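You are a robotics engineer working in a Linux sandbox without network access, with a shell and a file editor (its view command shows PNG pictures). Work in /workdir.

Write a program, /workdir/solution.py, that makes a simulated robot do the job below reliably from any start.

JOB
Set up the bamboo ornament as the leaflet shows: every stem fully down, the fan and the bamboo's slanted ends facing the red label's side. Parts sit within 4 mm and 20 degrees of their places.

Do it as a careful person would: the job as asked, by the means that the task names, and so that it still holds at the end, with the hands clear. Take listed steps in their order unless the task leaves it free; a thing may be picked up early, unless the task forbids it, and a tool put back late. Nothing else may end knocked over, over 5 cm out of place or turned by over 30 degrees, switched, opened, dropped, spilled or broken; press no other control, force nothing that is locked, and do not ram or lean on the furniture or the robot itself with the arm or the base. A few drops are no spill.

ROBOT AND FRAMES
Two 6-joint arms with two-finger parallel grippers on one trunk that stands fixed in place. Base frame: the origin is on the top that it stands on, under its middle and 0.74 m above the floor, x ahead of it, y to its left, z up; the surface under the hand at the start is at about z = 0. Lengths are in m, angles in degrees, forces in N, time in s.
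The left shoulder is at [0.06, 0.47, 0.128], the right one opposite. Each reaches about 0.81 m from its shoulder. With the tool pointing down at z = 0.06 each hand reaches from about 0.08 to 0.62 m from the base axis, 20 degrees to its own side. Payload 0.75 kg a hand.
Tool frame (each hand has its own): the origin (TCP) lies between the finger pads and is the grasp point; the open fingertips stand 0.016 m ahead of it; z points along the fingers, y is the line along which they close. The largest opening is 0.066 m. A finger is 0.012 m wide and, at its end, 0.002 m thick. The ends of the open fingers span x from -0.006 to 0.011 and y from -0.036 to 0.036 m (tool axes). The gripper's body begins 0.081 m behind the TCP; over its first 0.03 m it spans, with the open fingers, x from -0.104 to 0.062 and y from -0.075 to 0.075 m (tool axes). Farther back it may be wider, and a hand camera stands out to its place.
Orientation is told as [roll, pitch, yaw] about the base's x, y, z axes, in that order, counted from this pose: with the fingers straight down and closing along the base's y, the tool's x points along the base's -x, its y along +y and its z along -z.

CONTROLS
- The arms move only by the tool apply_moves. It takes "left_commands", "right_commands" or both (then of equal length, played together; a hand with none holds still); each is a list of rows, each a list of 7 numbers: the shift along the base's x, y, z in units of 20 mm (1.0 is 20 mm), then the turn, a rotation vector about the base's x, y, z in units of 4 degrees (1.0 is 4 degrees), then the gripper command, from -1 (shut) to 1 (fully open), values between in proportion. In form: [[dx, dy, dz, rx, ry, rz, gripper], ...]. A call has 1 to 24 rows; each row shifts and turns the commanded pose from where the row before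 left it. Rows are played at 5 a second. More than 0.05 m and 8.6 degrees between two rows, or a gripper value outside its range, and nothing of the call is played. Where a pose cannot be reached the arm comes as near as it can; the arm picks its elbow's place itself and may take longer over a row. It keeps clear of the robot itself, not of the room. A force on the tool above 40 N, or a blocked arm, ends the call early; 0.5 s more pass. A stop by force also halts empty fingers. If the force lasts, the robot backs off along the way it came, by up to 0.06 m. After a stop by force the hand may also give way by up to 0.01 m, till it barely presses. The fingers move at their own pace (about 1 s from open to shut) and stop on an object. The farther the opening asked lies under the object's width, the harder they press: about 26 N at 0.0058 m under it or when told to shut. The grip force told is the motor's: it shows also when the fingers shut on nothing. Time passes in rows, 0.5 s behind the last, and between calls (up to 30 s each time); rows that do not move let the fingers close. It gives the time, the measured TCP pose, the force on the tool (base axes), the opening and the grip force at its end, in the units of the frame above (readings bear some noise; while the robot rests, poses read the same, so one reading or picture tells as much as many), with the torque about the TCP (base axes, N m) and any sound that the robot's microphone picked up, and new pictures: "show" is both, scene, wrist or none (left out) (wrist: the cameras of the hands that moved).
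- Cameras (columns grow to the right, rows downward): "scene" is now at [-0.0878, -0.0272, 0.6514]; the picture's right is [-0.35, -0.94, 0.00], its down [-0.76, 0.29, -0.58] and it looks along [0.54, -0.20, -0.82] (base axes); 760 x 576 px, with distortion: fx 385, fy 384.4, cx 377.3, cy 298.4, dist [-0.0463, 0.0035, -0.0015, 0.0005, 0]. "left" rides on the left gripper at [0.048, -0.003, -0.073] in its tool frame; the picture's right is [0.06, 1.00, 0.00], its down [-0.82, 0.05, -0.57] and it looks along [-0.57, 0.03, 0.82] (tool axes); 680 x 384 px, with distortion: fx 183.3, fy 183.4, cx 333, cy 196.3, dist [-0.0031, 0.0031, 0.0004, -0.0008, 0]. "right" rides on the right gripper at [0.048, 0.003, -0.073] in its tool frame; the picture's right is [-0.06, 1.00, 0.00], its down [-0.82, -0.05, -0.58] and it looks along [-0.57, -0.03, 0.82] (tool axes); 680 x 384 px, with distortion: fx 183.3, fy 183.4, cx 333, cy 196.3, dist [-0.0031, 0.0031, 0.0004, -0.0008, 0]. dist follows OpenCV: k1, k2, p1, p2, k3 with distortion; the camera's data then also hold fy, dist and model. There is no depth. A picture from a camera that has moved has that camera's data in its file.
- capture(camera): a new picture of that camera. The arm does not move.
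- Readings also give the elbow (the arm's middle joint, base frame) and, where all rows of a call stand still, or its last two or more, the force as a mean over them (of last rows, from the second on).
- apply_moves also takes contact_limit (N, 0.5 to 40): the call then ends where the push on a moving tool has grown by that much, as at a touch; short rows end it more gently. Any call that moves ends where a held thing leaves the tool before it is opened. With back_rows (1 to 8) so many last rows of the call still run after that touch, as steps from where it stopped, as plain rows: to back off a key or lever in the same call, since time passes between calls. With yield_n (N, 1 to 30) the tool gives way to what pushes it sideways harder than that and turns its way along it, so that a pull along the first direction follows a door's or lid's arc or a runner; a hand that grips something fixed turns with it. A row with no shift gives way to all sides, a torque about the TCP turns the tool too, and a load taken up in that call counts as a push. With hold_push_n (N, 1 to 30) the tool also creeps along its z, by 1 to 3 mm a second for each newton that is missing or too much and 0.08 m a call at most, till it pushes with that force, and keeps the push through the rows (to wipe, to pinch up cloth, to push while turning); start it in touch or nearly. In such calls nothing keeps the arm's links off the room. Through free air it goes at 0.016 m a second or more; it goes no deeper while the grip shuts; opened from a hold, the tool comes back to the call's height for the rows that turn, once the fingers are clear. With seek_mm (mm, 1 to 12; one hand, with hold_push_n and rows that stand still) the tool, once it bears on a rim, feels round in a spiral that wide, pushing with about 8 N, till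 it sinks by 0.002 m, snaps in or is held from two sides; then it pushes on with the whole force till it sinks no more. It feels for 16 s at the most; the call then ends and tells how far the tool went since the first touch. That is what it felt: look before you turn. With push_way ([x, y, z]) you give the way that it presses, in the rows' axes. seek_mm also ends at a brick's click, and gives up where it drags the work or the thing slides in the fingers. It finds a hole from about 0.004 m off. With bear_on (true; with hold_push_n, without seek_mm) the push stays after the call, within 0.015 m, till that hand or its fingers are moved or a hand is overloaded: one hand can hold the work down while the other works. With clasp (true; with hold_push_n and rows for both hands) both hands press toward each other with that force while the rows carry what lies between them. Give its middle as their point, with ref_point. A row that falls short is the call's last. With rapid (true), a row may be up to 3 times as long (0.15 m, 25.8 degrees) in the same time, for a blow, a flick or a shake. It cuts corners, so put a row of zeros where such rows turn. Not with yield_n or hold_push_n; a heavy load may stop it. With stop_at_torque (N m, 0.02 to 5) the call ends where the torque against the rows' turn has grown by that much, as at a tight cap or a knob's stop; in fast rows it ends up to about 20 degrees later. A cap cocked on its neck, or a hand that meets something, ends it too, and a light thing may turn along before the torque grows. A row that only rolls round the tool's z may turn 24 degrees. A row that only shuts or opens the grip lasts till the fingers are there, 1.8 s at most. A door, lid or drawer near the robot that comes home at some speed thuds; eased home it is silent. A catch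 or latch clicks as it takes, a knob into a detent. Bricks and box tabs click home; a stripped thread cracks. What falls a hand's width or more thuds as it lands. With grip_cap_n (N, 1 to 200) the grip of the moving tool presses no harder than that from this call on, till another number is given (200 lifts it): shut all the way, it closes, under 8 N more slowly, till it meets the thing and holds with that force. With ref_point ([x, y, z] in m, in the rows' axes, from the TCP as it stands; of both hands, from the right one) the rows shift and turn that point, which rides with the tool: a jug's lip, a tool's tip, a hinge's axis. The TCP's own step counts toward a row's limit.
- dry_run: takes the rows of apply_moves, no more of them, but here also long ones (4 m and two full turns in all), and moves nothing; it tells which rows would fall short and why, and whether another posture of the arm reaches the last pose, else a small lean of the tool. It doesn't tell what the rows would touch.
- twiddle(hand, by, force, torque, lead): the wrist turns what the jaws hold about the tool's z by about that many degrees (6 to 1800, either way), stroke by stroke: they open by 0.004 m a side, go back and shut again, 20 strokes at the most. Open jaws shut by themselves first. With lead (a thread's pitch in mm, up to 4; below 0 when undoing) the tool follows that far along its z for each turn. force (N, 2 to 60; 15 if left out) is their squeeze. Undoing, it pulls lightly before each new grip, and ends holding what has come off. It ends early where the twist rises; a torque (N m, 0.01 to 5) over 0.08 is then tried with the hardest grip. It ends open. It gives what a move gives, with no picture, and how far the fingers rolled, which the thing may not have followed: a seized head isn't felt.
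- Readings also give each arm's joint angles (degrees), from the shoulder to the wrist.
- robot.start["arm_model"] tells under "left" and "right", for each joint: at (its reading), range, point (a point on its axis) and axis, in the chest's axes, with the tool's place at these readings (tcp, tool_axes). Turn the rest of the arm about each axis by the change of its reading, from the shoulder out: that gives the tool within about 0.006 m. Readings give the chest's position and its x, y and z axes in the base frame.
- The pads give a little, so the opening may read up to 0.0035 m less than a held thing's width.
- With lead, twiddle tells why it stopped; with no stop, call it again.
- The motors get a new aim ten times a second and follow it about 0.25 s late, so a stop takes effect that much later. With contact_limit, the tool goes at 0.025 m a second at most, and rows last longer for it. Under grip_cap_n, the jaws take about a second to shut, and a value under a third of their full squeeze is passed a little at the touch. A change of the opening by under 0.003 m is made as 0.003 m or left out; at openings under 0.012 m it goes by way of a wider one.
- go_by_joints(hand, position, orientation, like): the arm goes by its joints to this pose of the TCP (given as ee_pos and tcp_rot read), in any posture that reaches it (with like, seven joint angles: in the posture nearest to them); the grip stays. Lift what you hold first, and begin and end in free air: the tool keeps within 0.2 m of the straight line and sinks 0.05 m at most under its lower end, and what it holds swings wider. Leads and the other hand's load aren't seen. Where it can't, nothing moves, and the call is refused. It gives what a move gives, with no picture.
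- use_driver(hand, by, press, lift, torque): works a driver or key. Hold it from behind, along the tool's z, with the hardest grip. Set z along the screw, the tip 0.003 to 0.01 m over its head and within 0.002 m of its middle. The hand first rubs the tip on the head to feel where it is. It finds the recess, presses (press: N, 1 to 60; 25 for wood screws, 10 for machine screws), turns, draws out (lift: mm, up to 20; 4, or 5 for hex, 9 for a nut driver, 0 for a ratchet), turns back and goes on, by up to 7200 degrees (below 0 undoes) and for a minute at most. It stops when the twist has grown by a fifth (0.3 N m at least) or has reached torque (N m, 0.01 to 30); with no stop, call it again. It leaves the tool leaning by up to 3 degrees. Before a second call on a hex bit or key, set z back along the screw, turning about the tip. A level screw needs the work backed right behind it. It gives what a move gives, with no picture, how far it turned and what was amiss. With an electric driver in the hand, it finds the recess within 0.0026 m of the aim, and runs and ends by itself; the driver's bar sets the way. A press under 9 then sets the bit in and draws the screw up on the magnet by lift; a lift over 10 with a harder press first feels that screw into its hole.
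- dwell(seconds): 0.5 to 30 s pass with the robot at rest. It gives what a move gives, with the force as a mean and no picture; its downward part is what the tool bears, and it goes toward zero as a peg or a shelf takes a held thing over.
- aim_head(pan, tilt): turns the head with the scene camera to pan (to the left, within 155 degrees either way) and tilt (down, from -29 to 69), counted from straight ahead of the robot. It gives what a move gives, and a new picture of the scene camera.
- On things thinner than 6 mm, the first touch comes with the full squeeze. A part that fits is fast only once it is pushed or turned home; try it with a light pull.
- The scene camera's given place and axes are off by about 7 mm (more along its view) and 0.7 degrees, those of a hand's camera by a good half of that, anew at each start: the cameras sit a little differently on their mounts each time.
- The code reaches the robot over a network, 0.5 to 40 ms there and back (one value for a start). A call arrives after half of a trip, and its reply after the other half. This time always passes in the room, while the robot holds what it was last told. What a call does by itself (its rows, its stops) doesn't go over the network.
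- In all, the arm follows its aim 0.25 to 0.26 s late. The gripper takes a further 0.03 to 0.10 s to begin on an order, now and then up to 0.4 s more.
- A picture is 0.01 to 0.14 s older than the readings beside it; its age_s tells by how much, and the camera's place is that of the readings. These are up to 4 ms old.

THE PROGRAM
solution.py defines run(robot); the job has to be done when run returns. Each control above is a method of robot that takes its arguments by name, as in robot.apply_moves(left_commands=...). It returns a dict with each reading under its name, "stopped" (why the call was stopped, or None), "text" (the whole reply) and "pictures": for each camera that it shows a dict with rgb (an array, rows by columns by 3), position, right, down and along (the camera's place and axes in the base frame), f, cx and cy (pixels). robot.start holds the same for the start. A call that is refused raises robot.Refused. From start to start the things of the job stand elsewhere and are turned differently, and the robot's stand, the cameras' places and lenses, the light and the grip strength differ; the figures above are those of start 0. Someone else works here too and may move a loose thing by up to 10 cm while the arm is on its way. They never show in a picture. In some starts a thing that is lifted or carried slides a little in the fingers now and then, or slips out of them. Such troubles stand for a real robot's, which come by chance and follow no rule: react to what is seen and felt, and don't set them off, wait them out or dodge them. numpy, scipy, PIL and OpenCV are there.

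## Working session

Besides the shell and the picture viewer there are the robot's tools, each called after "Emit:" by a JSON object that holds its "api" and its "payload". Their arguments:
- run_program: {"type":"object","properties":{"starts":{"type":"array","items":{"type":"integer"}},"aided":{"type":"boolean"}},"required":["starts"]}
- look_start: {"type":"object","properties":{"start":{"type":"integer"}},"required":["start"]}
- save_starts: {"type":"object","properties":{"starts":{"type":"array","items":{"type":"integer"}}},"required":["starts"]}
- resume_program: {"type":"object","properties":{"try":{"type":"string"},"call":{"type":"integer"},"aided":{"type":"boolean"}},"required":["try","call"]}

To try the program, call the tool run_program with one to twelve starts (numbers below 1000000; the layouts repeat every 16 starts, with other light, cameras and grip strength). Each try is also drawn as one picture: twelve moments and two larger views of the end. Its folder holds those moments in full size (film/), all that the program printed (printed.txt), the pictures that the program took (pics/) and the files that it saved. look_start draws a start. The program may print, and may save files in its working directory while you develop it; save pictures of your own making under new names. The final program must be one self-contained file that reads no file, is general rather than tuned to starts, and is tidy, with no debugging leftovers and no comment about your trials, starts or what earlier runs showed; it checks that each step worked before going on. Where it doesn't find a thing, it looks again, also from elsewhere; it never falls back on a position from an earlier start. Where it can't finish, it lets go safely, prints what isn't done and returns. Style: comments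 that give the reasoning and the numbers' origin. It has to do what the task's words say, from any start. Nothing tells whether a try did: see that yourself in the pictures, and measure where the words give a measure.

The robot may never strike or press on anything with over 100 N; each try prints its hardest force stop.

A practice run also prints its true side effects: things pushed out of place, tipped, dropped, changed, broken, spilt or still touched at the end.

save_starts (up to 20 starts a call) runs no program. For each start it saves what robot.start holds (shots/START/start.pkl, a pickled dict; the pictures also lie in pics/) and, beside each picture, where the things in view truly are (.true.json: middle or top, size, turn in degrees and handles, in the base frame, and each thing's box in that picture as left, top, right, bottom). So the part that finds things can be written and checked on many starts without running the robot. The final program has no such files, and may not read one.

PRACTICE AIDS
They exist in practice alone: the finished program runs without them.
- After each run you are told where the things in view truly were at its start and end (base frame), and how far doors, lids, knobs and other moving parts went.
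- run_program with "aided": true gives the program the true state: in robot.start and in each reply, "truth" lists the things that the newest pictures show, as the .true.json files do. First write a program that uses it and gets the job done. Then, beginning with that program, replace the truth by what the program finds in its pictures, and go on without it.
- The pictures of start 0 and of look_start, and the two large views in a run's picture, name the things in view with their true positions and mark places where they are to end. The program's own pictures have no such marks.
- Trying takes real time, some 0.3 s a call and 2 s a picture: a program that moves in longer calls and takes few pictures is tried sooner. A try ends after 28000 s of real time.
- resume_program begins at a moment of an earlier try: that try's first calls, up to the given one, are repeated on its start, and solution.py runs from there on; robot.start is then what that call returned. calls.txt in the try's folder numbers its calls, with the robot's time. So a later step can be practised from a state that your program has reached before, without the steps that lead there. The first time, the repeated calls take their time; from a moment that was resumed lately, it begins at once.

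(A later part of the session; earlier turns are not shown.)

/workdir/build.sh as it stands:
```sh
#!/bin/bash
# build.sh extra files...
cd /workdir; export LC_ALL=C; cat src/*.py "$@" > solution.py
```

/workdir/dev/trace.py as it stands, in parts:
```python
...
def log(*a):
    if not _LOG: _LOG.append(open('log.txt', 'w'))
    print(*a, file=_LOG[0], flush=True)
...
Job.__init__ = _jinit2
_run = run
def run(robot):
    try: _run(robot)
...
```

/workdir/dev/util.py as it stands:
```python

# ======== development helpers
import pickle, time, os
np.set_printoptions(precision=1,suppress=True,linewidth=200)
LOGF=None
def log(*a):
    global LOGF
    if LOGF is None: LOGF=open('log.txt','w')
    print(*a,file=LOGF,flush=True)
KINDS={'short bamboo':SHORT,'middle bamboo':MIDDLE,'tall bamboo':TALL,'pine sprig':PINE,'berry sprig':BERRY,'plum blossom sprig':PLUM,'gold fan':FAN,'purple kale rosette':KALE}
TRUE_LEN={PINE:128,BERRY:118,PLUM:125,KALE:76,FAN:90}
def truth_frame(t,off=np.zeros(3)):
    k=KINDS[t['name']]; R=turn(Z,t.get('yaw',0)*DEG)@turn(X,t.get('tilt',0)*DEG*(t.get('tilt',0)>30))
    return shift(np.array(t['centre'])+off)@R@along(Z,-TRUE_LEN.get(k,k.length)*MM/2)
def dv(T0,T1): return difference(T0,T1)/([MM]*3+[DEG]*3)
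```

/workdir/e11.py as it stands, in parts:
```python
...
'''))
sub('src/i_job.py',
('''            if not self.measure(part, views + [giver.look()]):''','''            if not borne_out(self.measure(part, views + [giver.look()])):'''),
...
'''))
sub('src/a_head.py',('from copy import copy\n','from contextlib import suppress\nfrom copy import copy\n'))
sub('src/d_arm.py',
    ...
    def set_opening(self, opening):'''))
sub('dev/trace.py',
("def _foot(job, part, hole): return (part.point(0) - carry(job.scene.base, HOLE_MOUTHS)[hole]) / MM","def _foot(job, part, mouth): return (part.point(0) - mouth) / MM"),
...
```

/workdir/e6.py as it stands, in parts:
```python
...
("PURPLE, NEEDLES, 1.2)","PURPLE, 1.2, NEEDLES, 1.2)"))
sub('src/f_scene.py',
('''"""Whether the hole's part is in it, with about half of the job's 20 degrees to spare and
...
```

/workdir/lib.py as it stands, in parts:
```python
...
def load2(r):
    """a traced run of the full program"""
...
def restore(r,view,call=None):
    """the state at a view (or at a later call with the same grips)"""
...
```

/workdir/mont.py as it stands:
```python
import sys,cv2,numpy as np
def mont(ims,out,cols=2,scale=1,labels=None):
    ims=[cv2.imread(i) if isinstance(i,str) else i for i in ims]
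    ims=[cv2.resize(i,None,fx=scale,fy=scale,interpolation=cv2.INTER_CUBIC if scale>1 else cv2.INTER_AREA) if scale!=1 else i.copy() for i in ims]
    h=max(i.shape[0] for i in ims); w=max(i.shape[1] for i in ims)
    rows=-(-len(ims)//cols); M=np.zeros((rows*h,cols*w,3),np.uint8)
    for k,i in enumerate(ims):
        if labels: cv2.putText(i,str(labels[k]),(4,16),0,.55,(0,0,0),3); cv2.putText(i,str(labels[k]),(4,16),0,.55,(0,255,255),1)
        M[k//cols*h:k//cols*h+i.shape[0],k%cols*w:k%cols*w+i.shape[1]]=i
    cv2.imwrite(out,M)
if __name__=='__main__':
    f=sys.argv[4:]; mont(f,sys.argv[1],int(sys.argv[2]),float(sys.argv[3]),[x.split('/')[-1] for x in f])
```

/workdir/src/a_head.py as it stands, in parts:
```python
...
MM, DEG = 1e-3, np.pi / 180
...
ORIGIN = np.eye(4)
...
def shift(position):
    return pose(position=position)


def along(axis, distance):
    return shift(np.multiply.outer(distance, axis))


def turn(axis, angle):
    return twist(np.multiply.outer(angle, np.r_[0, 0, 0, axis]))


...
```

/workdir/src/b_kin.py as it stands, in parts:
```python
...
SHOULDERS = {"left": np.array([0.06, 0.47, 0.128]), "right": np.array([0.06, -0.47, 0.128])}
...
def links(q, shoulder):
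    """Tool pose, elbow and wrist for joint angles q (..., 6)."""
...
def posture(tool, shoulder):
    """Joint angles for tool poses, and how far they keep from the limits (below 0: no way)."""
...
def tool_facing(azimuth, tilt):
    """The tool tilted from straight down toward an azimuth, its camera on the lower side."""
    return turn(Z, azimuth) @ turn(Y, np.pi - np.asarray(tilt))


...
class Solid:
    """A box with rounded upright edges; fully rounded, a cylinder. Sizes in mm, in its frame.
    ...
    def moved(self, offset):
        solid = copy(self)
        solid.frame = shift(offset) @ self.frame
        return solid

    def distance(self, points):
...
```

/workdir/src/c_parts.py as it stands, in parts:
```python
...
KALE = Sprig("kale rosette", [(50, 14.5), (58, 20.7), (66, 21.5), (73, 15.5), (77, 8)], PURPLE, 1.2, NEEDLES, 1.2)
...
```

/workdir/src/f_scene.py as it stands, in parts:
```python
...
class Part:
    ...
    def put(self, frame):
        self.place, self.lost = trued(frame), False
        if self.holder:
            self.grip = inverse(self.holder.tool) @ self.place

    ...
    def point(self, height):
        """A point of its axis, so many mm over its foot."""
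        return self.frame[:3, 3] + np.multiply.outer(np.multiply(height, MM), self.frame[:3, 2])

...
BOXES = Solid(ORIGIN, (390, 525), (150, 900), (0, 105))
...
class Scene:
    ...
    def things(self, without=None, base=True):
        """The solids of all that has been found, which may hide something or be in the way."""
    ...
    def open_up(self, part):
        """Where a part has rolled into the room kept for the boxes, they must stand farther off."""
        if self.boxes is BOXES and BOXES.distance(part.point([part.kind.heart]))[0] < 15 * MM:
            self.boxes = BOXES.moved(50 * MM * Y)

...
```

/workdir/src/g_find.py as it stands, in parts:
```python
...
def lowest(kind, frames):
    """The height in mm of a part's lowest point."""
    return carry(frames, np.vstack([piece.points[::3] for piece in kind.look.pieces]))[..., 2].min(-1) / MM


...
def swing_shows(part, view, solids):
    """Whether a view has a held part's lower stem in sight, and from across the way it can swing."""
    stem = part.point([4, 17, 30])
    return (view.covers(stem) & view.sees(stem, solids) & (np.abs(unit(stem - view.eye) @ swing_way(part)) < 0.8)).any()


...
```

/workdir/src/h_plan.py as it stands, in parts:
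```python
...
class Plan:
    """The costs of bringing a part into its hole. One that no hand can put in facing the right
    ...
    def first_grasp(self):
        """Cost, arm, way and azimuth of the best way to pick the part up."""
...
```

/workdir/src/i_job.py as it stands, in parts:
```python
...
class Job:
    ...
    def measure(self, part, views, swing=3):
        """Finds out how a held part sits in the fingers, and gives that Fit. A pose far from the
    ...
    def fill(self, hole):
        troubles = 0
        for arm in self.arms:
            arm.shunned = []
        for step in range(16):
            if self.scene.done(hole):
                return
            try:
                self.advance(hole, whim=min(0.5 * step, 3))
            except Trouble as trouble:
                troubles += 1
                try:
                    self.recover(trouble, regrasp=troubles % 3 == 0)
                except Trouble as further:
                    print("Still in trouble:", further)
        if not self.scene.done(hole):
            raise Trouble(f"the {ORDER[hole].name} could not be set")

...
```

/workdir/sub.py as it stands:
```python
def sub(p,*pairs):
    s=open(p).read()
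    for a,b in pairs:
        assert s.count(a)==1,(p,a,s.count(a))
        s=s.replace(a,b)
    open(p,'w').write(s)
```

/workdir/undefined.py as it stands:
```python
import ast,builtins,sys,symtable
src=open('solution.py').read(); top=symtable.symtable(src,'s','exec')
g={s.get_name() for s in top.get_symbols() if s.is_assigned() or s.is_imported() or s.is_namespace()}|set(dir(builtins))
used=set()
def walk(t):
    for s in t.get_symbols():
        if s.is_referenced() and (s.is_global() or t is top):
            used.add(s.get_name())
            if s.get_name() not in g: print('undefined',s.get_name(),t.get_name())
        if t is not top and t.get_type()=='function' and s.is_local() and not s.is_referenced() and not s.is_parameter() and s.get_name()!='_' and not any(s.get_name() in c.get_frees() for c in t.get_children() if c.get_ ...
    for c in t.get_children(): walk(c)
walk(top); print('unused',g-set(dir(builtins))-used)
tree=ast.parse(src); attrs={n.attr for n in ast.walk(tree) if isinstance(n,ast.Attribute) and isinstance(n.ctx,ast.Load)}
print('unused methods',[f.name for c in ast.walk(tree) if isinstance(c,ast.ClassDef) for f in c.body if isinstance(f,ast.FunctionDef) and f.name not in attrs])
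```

```bash
cd /workdir && cat > t107.py <<'E'
from lib import *
r=sys.argv[1]; D,sc,arms,V=load2(r); n=[i for i,d in enumerate(D['views']) if d['tag']=='pick' and d['state']['parts'][7][0][2,3]>.03 and not d['state']['parts'][7][2]][0]
D,sc,arms,V=restore(r,n); A=[arms['right'],arms['left']]; p=sc.parts[8]; rng=np.random.default_rng(1)
for a in A: a.reading=(lambda q:(q-a.errors[:6],links(q-a.errors[:6],SHOULDERS[a.side])[0]))(posture(shift([0.27, SHOULDERS[a.side][1], 0.36]) @ tool_facing(0, 0),a.shoulder)[0])
pl=Plan(A,p,8,0)
for c,az in eval(sys.argv[2]):
    F=shift(np.r_[c,0]*MM)@turn(Z,(az+90)*DEG)@turn(X,77*DEG)@along(Z,-.038); F=along(Z,-lowest(KALE,F)*MM)@F; o=[]
    for b in BOXES, BOXES.moved(50*MM*Y), Solid(ORIGIN,(390,525),(210,900),(0,85)):
        p.put(F); sc.boxes=b; o.append('%.0f'%pl.first_grasp()[0])
    print(r[-3:],c,az,o,flush=True)
E
(OMP_NUM_THREADS=1 timeout 560 python t107.py 021_start133 "[((445,153),-69),((418,151),-43),((440,130),20),((420,140),160),((450,120),90)]" & OMP_NUM_THREADS=1 timeout 560 python t107.py 020_start118 "[((495,160),-69),((470,140),-43),((480,130),20),((520,150),160),((490,120),90)]"; wait) 2>&1 | tail
```

```text
133 (445, 153) -69 ['inf', '10', '10']
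133 (418, 151) -43 ['inf', '7', '7']
118 (495, 160) -69 ['inf', '20', '19']
133 (440, 130) 20 ['19', '18', '8']
133 (420, 140) 160 ['22', '6', '5']
118 (470, 140) -43 ['inf', '19', '18']
133 (450, 120) 90 ['19', '19', '18']
118 (480, 130) 20 ['21', '18', '18']
118 (520, 150) 160 ['inf', '20', '20']
118 (490, 120) 90 ['19', '19', '18']
```

```bash
cd /workdir && python - <<'E'
from sub import sub
sub('src/f_scene.py',("""        if self.boxes is BOXES and BOXES.distance(part.point([part.kind.heart]))[0] < 15 * MM:
""","""        if BOXES.distance(part.point([0, part.kind.heart])).min() < 10 * MM:
"""))
E
cat src/e_view.py; sed -n 1,250p src/g_find.py
```

```text
# ---------------------------------------------------------------- pictures

class Lens:
    """A hand camera, with its pictures' distortion taken out."""

    def __init__(self, picture):
        self.focal = np.array([picture["f"], picture.get("fy", picture["f"])])
        self.centre = np.array([picture["cx"], picture["cy"]])
        self.size = np.array(picture["rgb"].shape[1::-1])
        self.gains, self.gamma = np.ones(3), 1.0  # against its colour cast and its glare
        matrix = np.diag([*self.focal, 1.0])
        matrix[:2, 2] = self.centre
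        self.maps = cv2.initUndistortRectifyMap(matrix, np.array(picture.get("dist", [0.0] * 5)),
                                                None, matrix, tuple(self.size), cv2.CV_32FC1)

    def straightened(self, rgb):
        return cv2.remap(np.ascontiguousarray(rgb), *self.maps, cv2.INTER_CUBIC)

    def balanced(self, rgb):
        tones = 255 * np.minimum(np.outer(np.linspace(0, 1, 256), self.gains), 1) ** self.gamma
        return cv2.LUT(rgb, tones.round().astype(np.uint8)[None])

    def pixels(self, points):
        """Of points in camera axes; those behind the camera land far outside the picture."""
        return points[..., :2] / np.maximum(points[..., 2:], 1e-4) * self.focal + self.centre

    def rays(self, pixels):
        return np.concatenate([(pixels - self.centre) / self.focal, np.ones_like(pixels[..., :1])], -1)

    def open_area(self, camera, opening):
        """The pixels that the hand's own fingers do not cover, with 2 mm to spare."""
        area = np.ones(self.size[::-1], np.uint8)
        area[(self.maps[0] < 2) | (self.maps[0] > self.size[0] - 3)
             | (self.maps[1] < 2) | (self.maps[1] > self.size[1] - 3)] = 0
        for side in (-1, 1):
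            corners = np.array([(x * MM, side * (opening / 2 + y * MM), (z + 2.5) * MM)
                                for z, x0, x1, thick in FINGER[:-1] for x in (x0 - 1, x1 + 1)
                                for y in (-1.5, thick + 1.5)])
            finger = self.pixels(carry(inverse(camera), corners))
            # Its carriage, too near the lens to project, fills the picture's lower corner.
            border, root = (side > 0) * self.size[0], finger[finger[:, 1].argmax(), 0]
            carriage = [(border, 0.44 * self.size[1]), (border, self.size[1]), (root, self.size[1])]
            cv2.fillConvexPoly(area, cv2.convexHull(np.vstack([finger, carriage]).astype(np.int32)), 0)
        return area


def lookup(image, pixels):
    """The image's values at the nearest pixels; what lies outside gets those of its border."""
    columns = np.clip(pixels[..., 0] + 0.5, 0, image.shape[1] - 1).astype(np.intp)
    return image[np.clip(pixels[..., 1] + 0.5, 0, image.shape[0] - 1).astype(np.intp), columns]


def unhidden(eyes, points, solids, balls=None):
    """Whether nothing lies between each eye (..., 3) and each point (n, 3)."""
    toward = eyes[..., None, :] - points
    length = norm(toward)[..., None]
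    steps = np.minimum(np.r_[4, 8, 13:60:7, 62:250:12] * MM, length - 25 * MM)
    probes = points[:, None] + steps[..., None] * (toward / length)[..., None, :]
    return gaps(probes, 0.0, solids, balls).min(-1) > 0


class View:
    """A picture of a hand camera, with the arm's reading at that time."""

    def __init__(self, arm, reply):
        self.arm, self.lens, self.reading = arm, arm.lens, arm.reading
        self.raw = self.lens.straightened(reply["pictures"][arm.side]["rgb"])
        self.opening, self.screen = arm.width, arm.other.screen()
        self.place()

    def place(self):
        """Works out the camera's pose and the colours, with its errors as they are known by now."""
        self.camera = self.arm.true_tool(*self.reading, self.arm.errors) @ self.arm.camera
        self.rgb = self.lens.balanced(self.raw)
        self.bits = (colour_bits(self.rgb) | OPEN) * self.lens.open_area(self.arm.camera, self.opening)

    @property
    def eye(self):
        return self.camera[:3, 3]

    def pixels(self, points):
        return self.lens.pixels((points - self.eye) @ self.camera[:3, :3])

    def covers(self, points):
        return lookup(self.bits, self.pixels(points)) > 0

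    def sees(self, points, solids):
        return unhidden(self.eye, points, solids, self.screen)

    def without(self, parts):
        """This view with these parts blanked out, so that their colours speak for nothing else."""
        rest = copy(self)
        rest.bits = self.bits.copy()
        for part in parts:
            for piece in part.kind.look.pieces:
                points = carry(inverse(self.camera) @ part.frame, piece.points)
                points = points[points[:, 2] > 20 * MM]
                if len(points) > 2:
                    hull = cv2.convexHull(self.lens.pixels(points).round().astype(np.int32))
                    spare = (2 * MM + 2 * piece.rough) * self.lens.focal[0] / points[:, 2].mean() + 1
                    cv2.fillConvexPoly(rest.bits, hull, 0)
                    cv2.polylines(rest.bits, [hull], True, 0, int(2 * spare))
        return rest

    def edges_of(self, things):
        """A picture that is 1 along the smooth outlines of these things (look, frame)."""
        image = np.zeros(self.bits.shape, np.uint8)
        for look, frame in things:
            for piece in look.pieces:
                points = carry(inverse(self.camera) @ frame, piece.points)
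                if piece.rough < MM and points[:, 2].min() > 20 * MM:
                    hull = cv2.convexHull((8 * self.lens.pixels(points)).round().astype(np.int32))
                    cv2.polylines(image, [hull], True, 1, 2, shift=3)
        return image

    def on_level(self, pixels, z):
        """Where the rays through these pixels meet a level plane."""
        rays = self.lens.rays(pixels) @ self.camera[:3, :3].T
        return self.eye + rays * (z - self.eye[2]) / np.minimum(rays[..., 2:], -1e-3)


# ---------------------------------------------------------------- the base's holes

def dark_spots(rgb):
    """The outlines (32 pixels each, to a fraction) of dark ellipses on a bright ground."""
    grey = rgb.astype(np.float32).mean(2)
    ground = cv2.morphologyEx(grey, cv2.MORPH_CLOSE, np.ones((51, 51), np.uint8))
    dark = ((grey < 0.62 * ground) & (ground > 110)).astype(np.uint8)
    angle = np.linspace(0, 2 * np.pi, 32, endpoint=False)
    circle, across = np.c_[np.cos(angle), np.sin(angle)], np.arange(-2, 3.01, 0.25)
    spots = []
    for contour in cv2.findContours(dark, cv2.RETR_LIST, cv2.CHAIN_APPROX_NONE)[0]:
        if len(contour) < 7:
            continue
        middle, sizes, slant = cv2.fitEllipse(contour)
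        half = np.array(sizes) / 2
        if not (0.6 < half[0] and half[1] < min(45, half[0] / 0.3)
                and 0.8 < cv2.contourArea(contour) / (np.pi * half.prod()) < 1.15
                and lookup(dark, np.array(middle))):
            continue
        axes = turn(Z, slant * DEG)[:2, :2]
        rim, outward = circle * half @ axes.T + middle, unit(circle / half @ axes.T)
        line = rim[:, None] + outward[:, None] * across[:, None]
        rise = np.diff(map_coordinates(grey, line[..., ::-1].transpose(2, 0, 1), order=1), axis=1)
        weight = np.maximum(rise, 0) ** 2 + 1e-9
        spots.append(rim + outward * (weight @ (across[1:] - 0.125) / weight.sum(1))[:, None])
    return spots


def find_holes(view):
    """Looks for the base's pattern of holes in one view. Gives the numbers of the holes found
    and the pixels of their middles, or None. The camera's pose may be some degrees off."""
    spots = []
    for outline in dark_spots(view.rgb):
        rim = view.on_level(outline, BASE_TOP * MM)[:, :2]
        if norm(rim - view.eye[:2]).max() < 0.7:
            fit = np.linalg.lstsq(np.c_[2 * rim, np.ones(len(rim))], (rim ** 2).sum(1), rcond=None)[0]
            radii = norm(rim - fit[:2])
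            if 4 * MM < radii.mean() < 19 * MM and radii.std() < 0.17 * radii.mean():
                spots.append((*fit[:2], radii.mean()))
    if len(spots) < 5:
        return None
    spots = np.array(spots)
    seen, model = spots[:, :2] @ [1, 1j], HOLES @ [1, 1j]
    alike = np.abs(np.log(spots[:, 2, None] / HOLE_RADII)) < 0.38
    # Any two spots taken for any two holes fix a turn, a scale and a shift; the best one wins.
    i, k = np.nonzero(alike)
    a, b = np.triu_indices(len(i), 1)
    usable = np.abs(model[k[a]] - model[k[b]]) > 50 * MM
    a, b = a[usable], b[usable]
    factor = (seen[i[a]] - seen[i[b]]) / (model[k[a]] - model[k[b]])
    usable = np.abs(np.abs(factor) - 1) < 0.25
    if not usable.any():
        return None
    a, factor = a[usable], factor[usable]
    guess = seen[i[a], None] + factor[:, None] * (model - model[k[a], None])
    apart = np.where(alike, np.abs(guess[:, None] - seen[:, None]), 1)
    best = apart[np.minimum(apart.min(1), 9 * MM).sum(1).argmin()]
    holes = np.flatnonzero(best.min(0) < 7 * MM)
    if len(holes) < 6:
        return None
    middles = spots[best.argmin(0)[holes], :2]
    return holes, view.pixels(np.c_[middles, np.full(len(holes), BASE_TOP * MM)])


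def level_pose(x, y, yaw):
    return along(X, x) @ along(Y, y) @ turn(Z, yaw)


def base_from_holes(view, holes, pixels):
    """(x, y, yaw) of the base as one view has it."""
    seen, model = view.on_level(pixels, BASE_TOP * MM)[:, :2] @ [1, 1j], HOLES[holes] @ [1, 1j]
    yaw = np.angle(np.vdot(model - model.mean(), seen - seen.mean()))
    middle = seen.mean() - np.exp(1j * yaw) * model.mean()
    return np.array([middle.real, middle.imag, yaw])


def calibrate(arms, sightings):
    """Fits both arms' errors and the base's place to views of its holes: [(view, holes, pixels)].
    Gives the base's pose and how badly each view fits (about 1 is usual)."""
    count = len(Arm.ERROR_SIZES)
    sizes = np.r_[Arm.ERROR_SIZES, Arm.ERROR_SIZES, 0.05, 0.05, 0.5]
    start = np.r_[arms[0].errors, arms[1].errors, base_from_holes(*sightings[-1])]
    # Besides the pixels' own noise, each view may be off as a whole by what the model leaves out.
    whiteners = []
    for view, _, pixels in sightings:
        points = carry(inverse(view.camera), view.on_level(pixels, BASE_TOP * MM))
        nudges = twist(np.diag([0.4 * MM] * 3 + [0.12 * DEG] * 3))
        effects = (view.lens.pixels(carry(nudges, points)) - pixels).reshape(6, -1)
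        spread = effects.T @ effects + 0.15 ** 2 * np.eye(pixels.size)
        whiteners.append(np.linalg.inv(np.linalg.cholesky(spread)))

    def misfits(x):
        mouths = carry(level_pose(*x[-3:]), HOLE_MOUTHS)
        result = [None] * len(sightings)
        for arm, errors in zip(arms, (x[:count], x[count:-3])):
            own = [n for n, sighting in enumerate(sightings) if sighting[0].arm is arm]
            if own:
                joints, tools = map(np.array, zip(*(sightings[n][0].reading for n in own)))
                cameras = arm.true_tool(joints, tools, errors) @ arm.mount @ twist(errors[9:])
                for n, seen in zip(own, arm.lens.pixels(carry(inverse(cameras), mouths))):
                    _, holes, pixels = sightings[n]
                    result[n] = whiteners[n] @ (seen[holes] - pixels).ravel()
        return result

    def residuals(x):
        return np.concatenate(misfits(x) + [x[:-3] / sizes[:-3]])

    x = least_squares(residuals, start, x_scale=sizes, loss="soft_l1", f_scale=2, max_nfev=40).x
    arms[0].errors, arms[1].errors = x[:count], x[count:-3]
    return level_pose(*x[-3:]), np.array([np.sqrt(np.mean(m ** 2)) for m in misfits(x)])


def balance(lens, views):
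    """Takes out a camera's colour cast by the grey table, which mostly shows with a brightness of
    130 to 185. Where it is brighter than that, all colours are washed out and have to be deepened."""
    points = grid(np.arange(0.1, 0.42, 0.02), np.arange(-0.4, 0.1, 0.02), [0])
    rgb = np.vstack([lookup(view.raw, view.pixels(points))[view.covers(points)] for view in views])
    grey = rgb[(rgb.min(1) > 60) & (rgb.max(1) < 250)]
    if len(grey) > 50:
        lens.gains = TABLE_TINT / np.median(grey / grey[:, 1:2], 0)
        lens.gamma = np.interp(np.median(rgb), [185, 230], [1, 1.6])


# ---------------------------------------------------------------- finding things by their colours

def bits_at(view, frames, points):
    """The view's colour bits (poses, points) where it shows these points of a thing."""
    seen_from = (inverse(view.camera) @ frames).astype(np.float32)
    x, y, z = (seen_from[:, i, :3] @ points.T + seen_from[:, i, 3:] for i in range(3))
    z = np.maximum(z, np.float32(1e-3))
    (fx, fy), (cx, cy), (width, height) = (
        v.tolist() for v in (view.lens.focal, view.lens.centre + 0.5, view.lens.size))
    return view.bits.ravel()[np.clip(y / z * fy + cy, 0, height - 1).astype(np.int32) * width
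                             + np.clip(x / z * fx + cx, 0, width - 1).astype(np.int32)]


def agreement(look, frames, views, shown=None):
    """How well the views' colours bear out a thing at each of these poses: near 1 if each of its
    sections is seen in its colours, 0 if nothing is known, below 0 if they speak against it.
    Near views count most. `shown` may tell for each view which patches nothing else hides."""
    count, points = len(look.points), np.vstack([look.points, look.around])
    right, wrong = np.zeros((2, len(frames), count), np.float32)
    filled, empty = np.zeros((2, len(frames), len(look.around)), np.float32)
    for n, view in enumerate(views):
        bits = bits_at(view, frames, points)
        bits, around = bits[:, :count], bits[:, count:]
        eyes = carry(inverse(frames), view.eye[None])[:, 0].astype(np.float32)
        distance = norm(eyes - look.points.mean(0))[:, None]
        trust = np.minimum(1, 0.22 / distance) ** 2
        facing = np.maximum(eyes @ look.areas.T - (look.points * look.areas).sum(1), 0) * (trust / distance)
        if shown is not None:
            facing *= shown[n]
        hit = bits & look.good > 0
        right += facing * hit
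        wrong += facing * ((bits > 0) & ~hit & (bits & look.idle == 0))
        filled += trust * (around & look.colour > 0)
        empty += trust * ((around > 0) & (around & look.colour == 0))
    shares = (look.sections[:, None] == np.unique(look.sections)).astype(np.float32)
    shares /= norm(look.areas) @ shares
    right, wrong = right @ shares, wrong @ shares
    score = ((right - wrong) / (right + wrong + 0.04)).mean(1)
    if len(look.around):
        # A point beside the thing may lie before or behind it in most views, but not in all.
        score -= 0.7 * np.clip((filled - 2 * empty) / (filled + empty + 0.1), 0, 1).mean(1)
    return score


class Guess:
    """What is expected of a pose before looking: a frame, and by how much (one sigma) it may be
    shifted along and turned about the axes of a pivot."""

    def __init__(self, frame, pivot, millimetres, degrees):
        self.frame, self.pivot = frame, pivot
        self.spread = np.r_[np.broadcast_to(millimetres, 3) * MM, np.broadcast_to(degrees, 3) * DEG]

    def frames(self, steps):
        """The poses that lie so many sigmas off."""
        return trued(self.pivot @ twist(steps * self.spread) @ inverse(self.pivot) @ self.frame)


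def level_guess(frame, millimetres, degrees):
    return Guess(frame, frame, (millimetres, millimetres, 0), (0, 0, degrees))


def evolve(score, crowd, vary, rounds=12, size=150):
    """The best of a crowd that is thinned out and varied again and again, ever less."""
    scores = score(crowd)
    for scale, kept in zip(np.geomspace(1, 0.06, rounds), np.geomspace(size / 5, 4, rounds)):
        best = np.argsort(-scores)[:int(kept)]
        young = vary(crowd[np.resize(best, size)], scale)
        crowd, scores = np.concatenate([crowd[best], young]), np.r_[scores[best], score(young)]
    return crowd[scores.argmax()]


def search_near(look, guess, views, rng, solids):
    """The pose near a guess that the colours bear out best, as steps of that guess."""
    shown = [view.sees(carry(guess.frame, look.points), solids) for view in views]

    def score(steps):
        return agreement(look, guess.frames(steps), views, shown) - 0.004 * (steps ** 2).sum(1)

    def vary(steps, scale):
        return steps + scale * rng.normal(0, 0.8, steps.shape) * (rng.random(steps.shape) < 0.6)

    return evolve(score, rng.normal(0, 1, (400, 6)) * np.linspace(0, 1.3, 400)[:, None], vary)


def search_level(look, views, places, yaws, rng):
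    """The best pose on the table for a thing at or near one of the places (x, y), and its score."""
    def score(poses):
        return agreement(look, level_pose(*poses.T), views)

    def vary(poses, scale):
        return poses + scale * rng.normal(0, [10 * MM, 10 * MM, 8 * DEG], poses.shape)

    best = evolve(score, np.c_[places, yaws], vary)
    return level_pose(*best), score(best[None])[0]


# The space over the table in which parts are looked for, a point every centimetre.
SPACE = (grid(np.arange(-40, 680, 10), np.arange(-660, 260, 10), np.r_[8:160:12]) * MM).astype(np.float32)


def likely_places(colour, views, others):
    """Points of SPACE, 2 cm apart, that most views show in this colour, the likeliest first."""
    right, wrong, hits = np.zeros((3, len(SPACE)), np.float32)
    for view in views:
        # Widened, as a thin thing would fall between the points.
        wide = cv2.dilate(view.bits & colour, np.ones((5, 5), np.uint8)) | view.bits & OPEN
        wide[[0, -1]] = wide[:, [0, -1]] = 0
        bits = lookup(wide, view.pixels(SPACE))
        hit, trust = bits & colour > 0, np.minimum(1, 0.22 / norm(SPACE - view.eye)) ** 2
        right, wrong, hits = right + trust * hit, wrong + trust * (bits == OPEN), hits + hit
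    support = (right - 0.6 * wrong) / (right + wrong + 0.6) * (hits > 1)
    best = np.argsort(-support)[:8000]
    points = SPACE[best[support[best] > 0.1]]
    points, places = points[gaps(points, 0.0, others) > 5 * MM], []
    while len(points) and len(places) < 400:
        places.append(points[0])
        points = points[norm(points - points[0]) > 18 * MM]
    return np.array(places).reshape(-1, 3)


def lowest(kind, frames):
    """The height in mm of a part's lowest point."""
    return carry(frames, np.vstack([piece.points[::3] for piece in kind.look.pieces]))[..., 2].min(-1) / MM


def leeway(kind, frames, solids):
    """The gap in mm between some solids and a part's axis, leaving out what may be in a hole."""
    core = np.outer(np.linspace(36, kind.length - 10, 6), Z) * MM
    return gaps(carry(frames, core), 0.0, solids).min(-1) / MM


def search_part(kind, views, places, others, base, rng):
    """The likeliest poses of a part whose colour is at one of the places, and their scores."""
    def rest(frames):
        """How far each is over what it could rest on (a top, a hole's floor), in mm."""
        on_base = np.abs(carry(inverse(base), frames[:, :3, 3])[:, :2]).max(1) < BASE_HALF * MM
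        upright = frames[:, 2, 2] > 0.94
        floor = np.where(on_base, np.where(upright, HOLE_FLOOR, RIM_TOP), upright * STAND_FLOOR / 2)
        return lowest(kind, frames) - floor

    def score(frames):
        # It may also lean on something, so being off the ground costs little close to other things.
        over, gap = rest(frames), leeway(kind, frames, others)
        adrift = np.maximum(np.minimum(over, np.clip(gap, 8, 25)), -over)
        return agreement(kind.look, frames, views) - 0.015 * np.maximum(adrift - 3, 0) - 0.05 * np.maximum(4 - gap, 0)

    def vary(frames, scale):
        # About the heart or about the foot, as either may be known better than the other.
        pivots = along(Z, rng.choice([0, kind.heart], len(frames)) * MM)
        steps = rng.normal(0, [5 * MM] * 2 + [8 * MM] + [10 * DEG] * 2 + [50 * DEG], (len(frames), 6))
        return frames @ pivots @ twist(scale * steps * (rng.random(steps.shape) < 0.5)) @ inverse(pivots)

    # It stands, or else it lies on its side or leans on something. The kale can stand on its head.
    found = []
    for tilts, count in ((0,), 600), ((45, 80, 85, 90, 180 if kind is KALE else 90), 1200):
        hearts = places[(rng.random(count) ** 2 * len(places)).astype(int)] + rng.normal(0, 4 * MM, (count, 3))
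        frames = (shift(hearts) @ turn(Z, rng.uniform(0, 2 * np.pi, count))
                  @ turn(X, rng.choice(tilts, count) * DEG)
                  @ turn(Z, rng.uniform(0, 2 * np.pi, count)) @ along(Z, -kind.heart * MM))
        frames[::2, 2, 3] -= rest(frames[::2]) * MM
        found.append(evolve(score, frames, vary, rounds=13))
    return found, score(np.array(found))


# ---------------------------------------------------------------- measuring things by their outlines

def outline(look, frame, view):
    """Points on a thing's outlines in a view, with a row for each: its place in the thing's
    frame, the outward direction in the picture, and its piece's roughness, colours and tint."""
    seen_from = inverse(view.camera) @ frame
    eye, rows, polygons = inverse(seen_from)[:3, 3], [np.zeros((0, 11))], []
    for piece in look.pieces:
        points = carry(seen_from, piece.points)
        pixels, shown = view.lens.pixels(points), points[:, 2] > 8 * MM
        if piece.normals is not None:
            shown &= (unit(eye - piece.points) * piece.normals).sum(1) > 0.12
            second = np.flatnonzero(shown & np.roll(shown, -1))
            first = (second + 1) % len(points)
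        else:
            first = np.flatnonzero(shown)
            if len(first) > 2:
                first = first[cv2.convexHull(pixels[first].astype(np.float32), returnPoints=False)[:, 0]]
            second = np.roll(first, -1)
        if len(first) < 3:
            continue
        sides = pixels[second] - pixels[first]
        outward = unit(sides)[:, ::-1] * [1, -1]
        # A point every 2.5 pixels, as the middle of the piece is seen; 90 points at the most.
        pixel = norm(points.mean(0)) / view.lens.focal[0]
        ends = np.r_[0, np.cumsum(np.minimum(
            norm(sides), norm(piece.points[second] - piece.points[first]) / pixel))]
        count = int(np.clip(ends[-1] / 2.5, 4, 90))
        at = np.interp((np.arange(count) + 0.5) * ends[-1] / count, ends, np.arange(len(ends)))
        side, share = at.astype(int), at[:, None] % 1
        hull = len(polygons) if piece.normals is None else -1
        rows.append(np.c_[piece.points[first[side]] * (1 - share) + piece.points[second[side]] * share,
                          outward[side], piece.colours[first[side]] & piece.colours[second[side]],
                          np.tile([piece.rough, *piece.tint, hull], (count, 1))])
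        if hull >= 0:
            polygons.append((pixels[first], outward, piece.rough / pixel))
    rows = np.vstack(rows)
    pixels = view.lens.pixels(carry(seen_from, rows[:, :3]))
    keep = lookup(view.bits, pixels) > 0
    for n, (corners, outward, rough) in enumerate(polygons):
        inside = (pixels @ outward.T - (corners * outward).sum(1)).max(1) < 0.5 + rough
        keep &= ~inside | (rows[:, 10] == n) | (rows[:, 10] < 0)
    rows = rows[keep]
    return rows[:, :3], rows[:, 3:5], rows[:, 6], rows[:, 5].astype(np.uint16), rows[:, 7:10]


ACROSS = np.arange(-15, 15.1, 0.5)  # pixels across an outline at which its edge is looked for


def edge_profiles(view, line, outward, colours, tint):
    """Along the line through each point of an outline: how sharply the picture changes, and how
    much that looks like the edge of this thing. Its colours help but are not a must, since a
    glossy skin mirrors its surroundings where it is seen at a slant."""
    sideways = (0.7 * outward[:, None, ::-1] * [1, -1]).astype(np.float32)
    rgb = sum(cv2.remap(view.rgb, line + n * sideways, None, cv2.INTER_LINEAR).astype(np.float32)
              for n in (-1, 0, 1)) / 3
    bits = lookup(view.bits, line)
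    step = np.roll(rgb, 2, 1) - np.roll(rgb, -2, 1)
    change = np.where(colours[:, None], norm(step), np.maximum((step * tint[:, None]).sum(2), 0))
    own = bits & colours[:, None] > 0
    inside = sum(np.roll(own, n, 1) * 1.0 for n in (2, 3, 5)) / 3
    outside = sum(np.roll(own, -n, 1) * 1.0 for n in (3, 4, 6)) / 3
    contrast = change / (40 + np.minimum(np.roll(rgb, 3, 1), np.roll(rgb, -3, 1)).mean(2))
    likeness = np.tanh(1.5 * contrast) * np.where(colours[:, None], (0.3 + 0.8 * inside) * (1 - 0.75 * outside), 1)
    likeness *= ((change >= np.roll(change, 1, 1)) & (change > np.roll(change, -1, 1))
                 & (np.roll(bits, 2, 1) > 0) & (np.roll(bits, -2, 1) > 0) & (np.abs(ACROSS) < 12.5))
    return change, likeness


Fit = namedtuple("Fit", "frame steps count merit")
# Merit tells how well an outline lies on edges: over 0.6 for a true fit, mostly under 0.45 for a false one.
FOUND, FAINT = 0.5, 0.27


class Fitter:
    """Fits a thing's outline to the edges in some views, near a guess. Solids may hide it.
    Edges that `known` things (look, frame) account for count for little: the rim of a hole is
    easily taken for the foot that hangs before it. Each view as a whole may be off by `wobble`."""

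    Edges = namedtuple("Edges", "slopes magnify noise worth change likeness")

    def __init__(self, look, guess, views, solids, known=(), wobble=0.5 * MM):
        self.look, self.guess, self.views, self.solids, self.wobble = look, guess, views, solids, wobble
        self.explained = [view.edges_of(known) for view in views]

    def edges(self, steps):
```

```bash
cd /workdir && python - <<'E'
from sub import sub
s=open('src/a_head.py').read()
doc='''"""Sets up the bamboo ornament in the leaflet's order: three bamboos, two pine sprigs, the berry
and plum sprigs, the fan and the kale.

A hole takes a stem that is up to 1.8 mm off, while the arms' readings are off by several mm and
degrees. So nothing is put in blind:

1. Both hand cameras look the table over. The base's hole pattern in these views calibrates the
   arms. The parts are found by their colours, however they stand or lie, and measured by fitting
   their outlines.
2. For each part a hand, a grasp and a way are chosen that keep clear of everything. If no hand can
   both take it and put it in the right way round, it is handed over, or set in and taken again.
3. Over its hole, the held part is measured against the base with both hand cameras, lowered in
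   short steps that feel for the rim, let go, and measured again.
4. A step that fails raises Trouble: the hands draw back, the table is looked over for whatever has
   moved or dropped, and the step is planned anew. At the end the whole ornament is inspected.

Lengths are in m and angles in radians unless a comment says mm or degrees.
"""
'''
open('src/a_head.py','w').write(doc+s)
sub('src/i_job.py',
("""            except Trouble as trouble:
                troubles += 1
""","""            except (Trouble, ValueError) as trouble:  # the latter: a fit or a plan with nothing to go on
                troubles += 1
"""),
("""        except Trouble as trouble:
            print("Giving up:", trouble)
""","""        except Exception as trouble:  # whatever it is, the hands have to let go and come away
            print("Giving up:", trouble)
"""))
E
grep -n "Giving up\|Trying again" summ.py; cat summ.py; awk 'length>110' src/*.py | wc -l;  awk 'length>120' src/*.py
```

```text
import sys,re,glob,numpy as np
for d in sorted(glob.glob(f'/workdir/runs/{sys.argv[1]}*')):
    try: L=open(d+'/log.txt').read().split('\n')
    except: continue
    print('##',d.split('/')[-1],[l for l in L if l.startswith('END')][:1]); cur='';pecks=0
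    for n,l in enumerate(L,1):
        o=None
        if ' fill =' in l: cur=l.split('= ')[-1][:7]; pecks=0
        if re.search(r'recover|HEARD|STOPPED|hand_over|put_down|\] search|base False|base True|LOST|Traceback|Error',l): o=l
        m=re.search(r'fit#\d+ (\w+).*? ([\d.]+)/(\d+) \[.*?\]( TRUE \[(.*?)\] tilt (\S+)/(\S+))?',l)
        if m and m[1]!='block':
            e=np.array(m[5].split(),float) if m[5] else np.zeros(3)
            if float(m[2])<.6 or np.hypot(*e[:2])>2.6 or abs(e[2])>3.2 or int(m[3])<40: o=l
        if l.strip().startswith('lower'):
            pecks+=1
            z=re.findall(r'(\S+)\|',l)
            if not z or float(z[-1])>-14: o=l
        if 'turned' in l and 'insert' in l and re.match(r'[012]',cur) and 'turned 0' not in l: o=l
        if 'take_stock' in l and '->' not in l and cur: o=l
        if 'inspect ->' in l and '[]' not in l: o=l
        if o: print(' ',n,cur,re.sub(r' +',' ',o.strip())[:190])
25
            fit = self.measure(part, views, 3 if any(swing_shows(part, view, scene.things()) for view in views) else 0.5)
```

```bash
cd /workdir && python - <<'E'
from sub import sub
sub('src/i_job.py',
("""            fit = self.measure(part, views, 3 if any(swing_shows(part, view, scene.things()) for view in views) else 0.5)
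""","""            shown = any(swing_shows(part, view, scene.things()) for view in views)
            fit = self.measure(part, views, 3 if shown else 0.5)
"""))
sub('dev/trace.py',("_run = run\n","""def _tb(name):
    f = getattr(Job, name)
    def g(self, *a, **k):
        try: return f(self, *a, **k)
        except Trouble: raise
        except Exception: log(traceback.format_exc()); raise
    setattr(Job, name, g)
for _n in ('advance', 'build', 'leave'): _tb(_n)
_run = run
"""))
E
./build.sh dev/trace.py; python undefined.py | grep -v "unused local"; python -c "import solution"
```

```text
unused {'os', 'stand_look', 'Grasps'}
unused methods []
```

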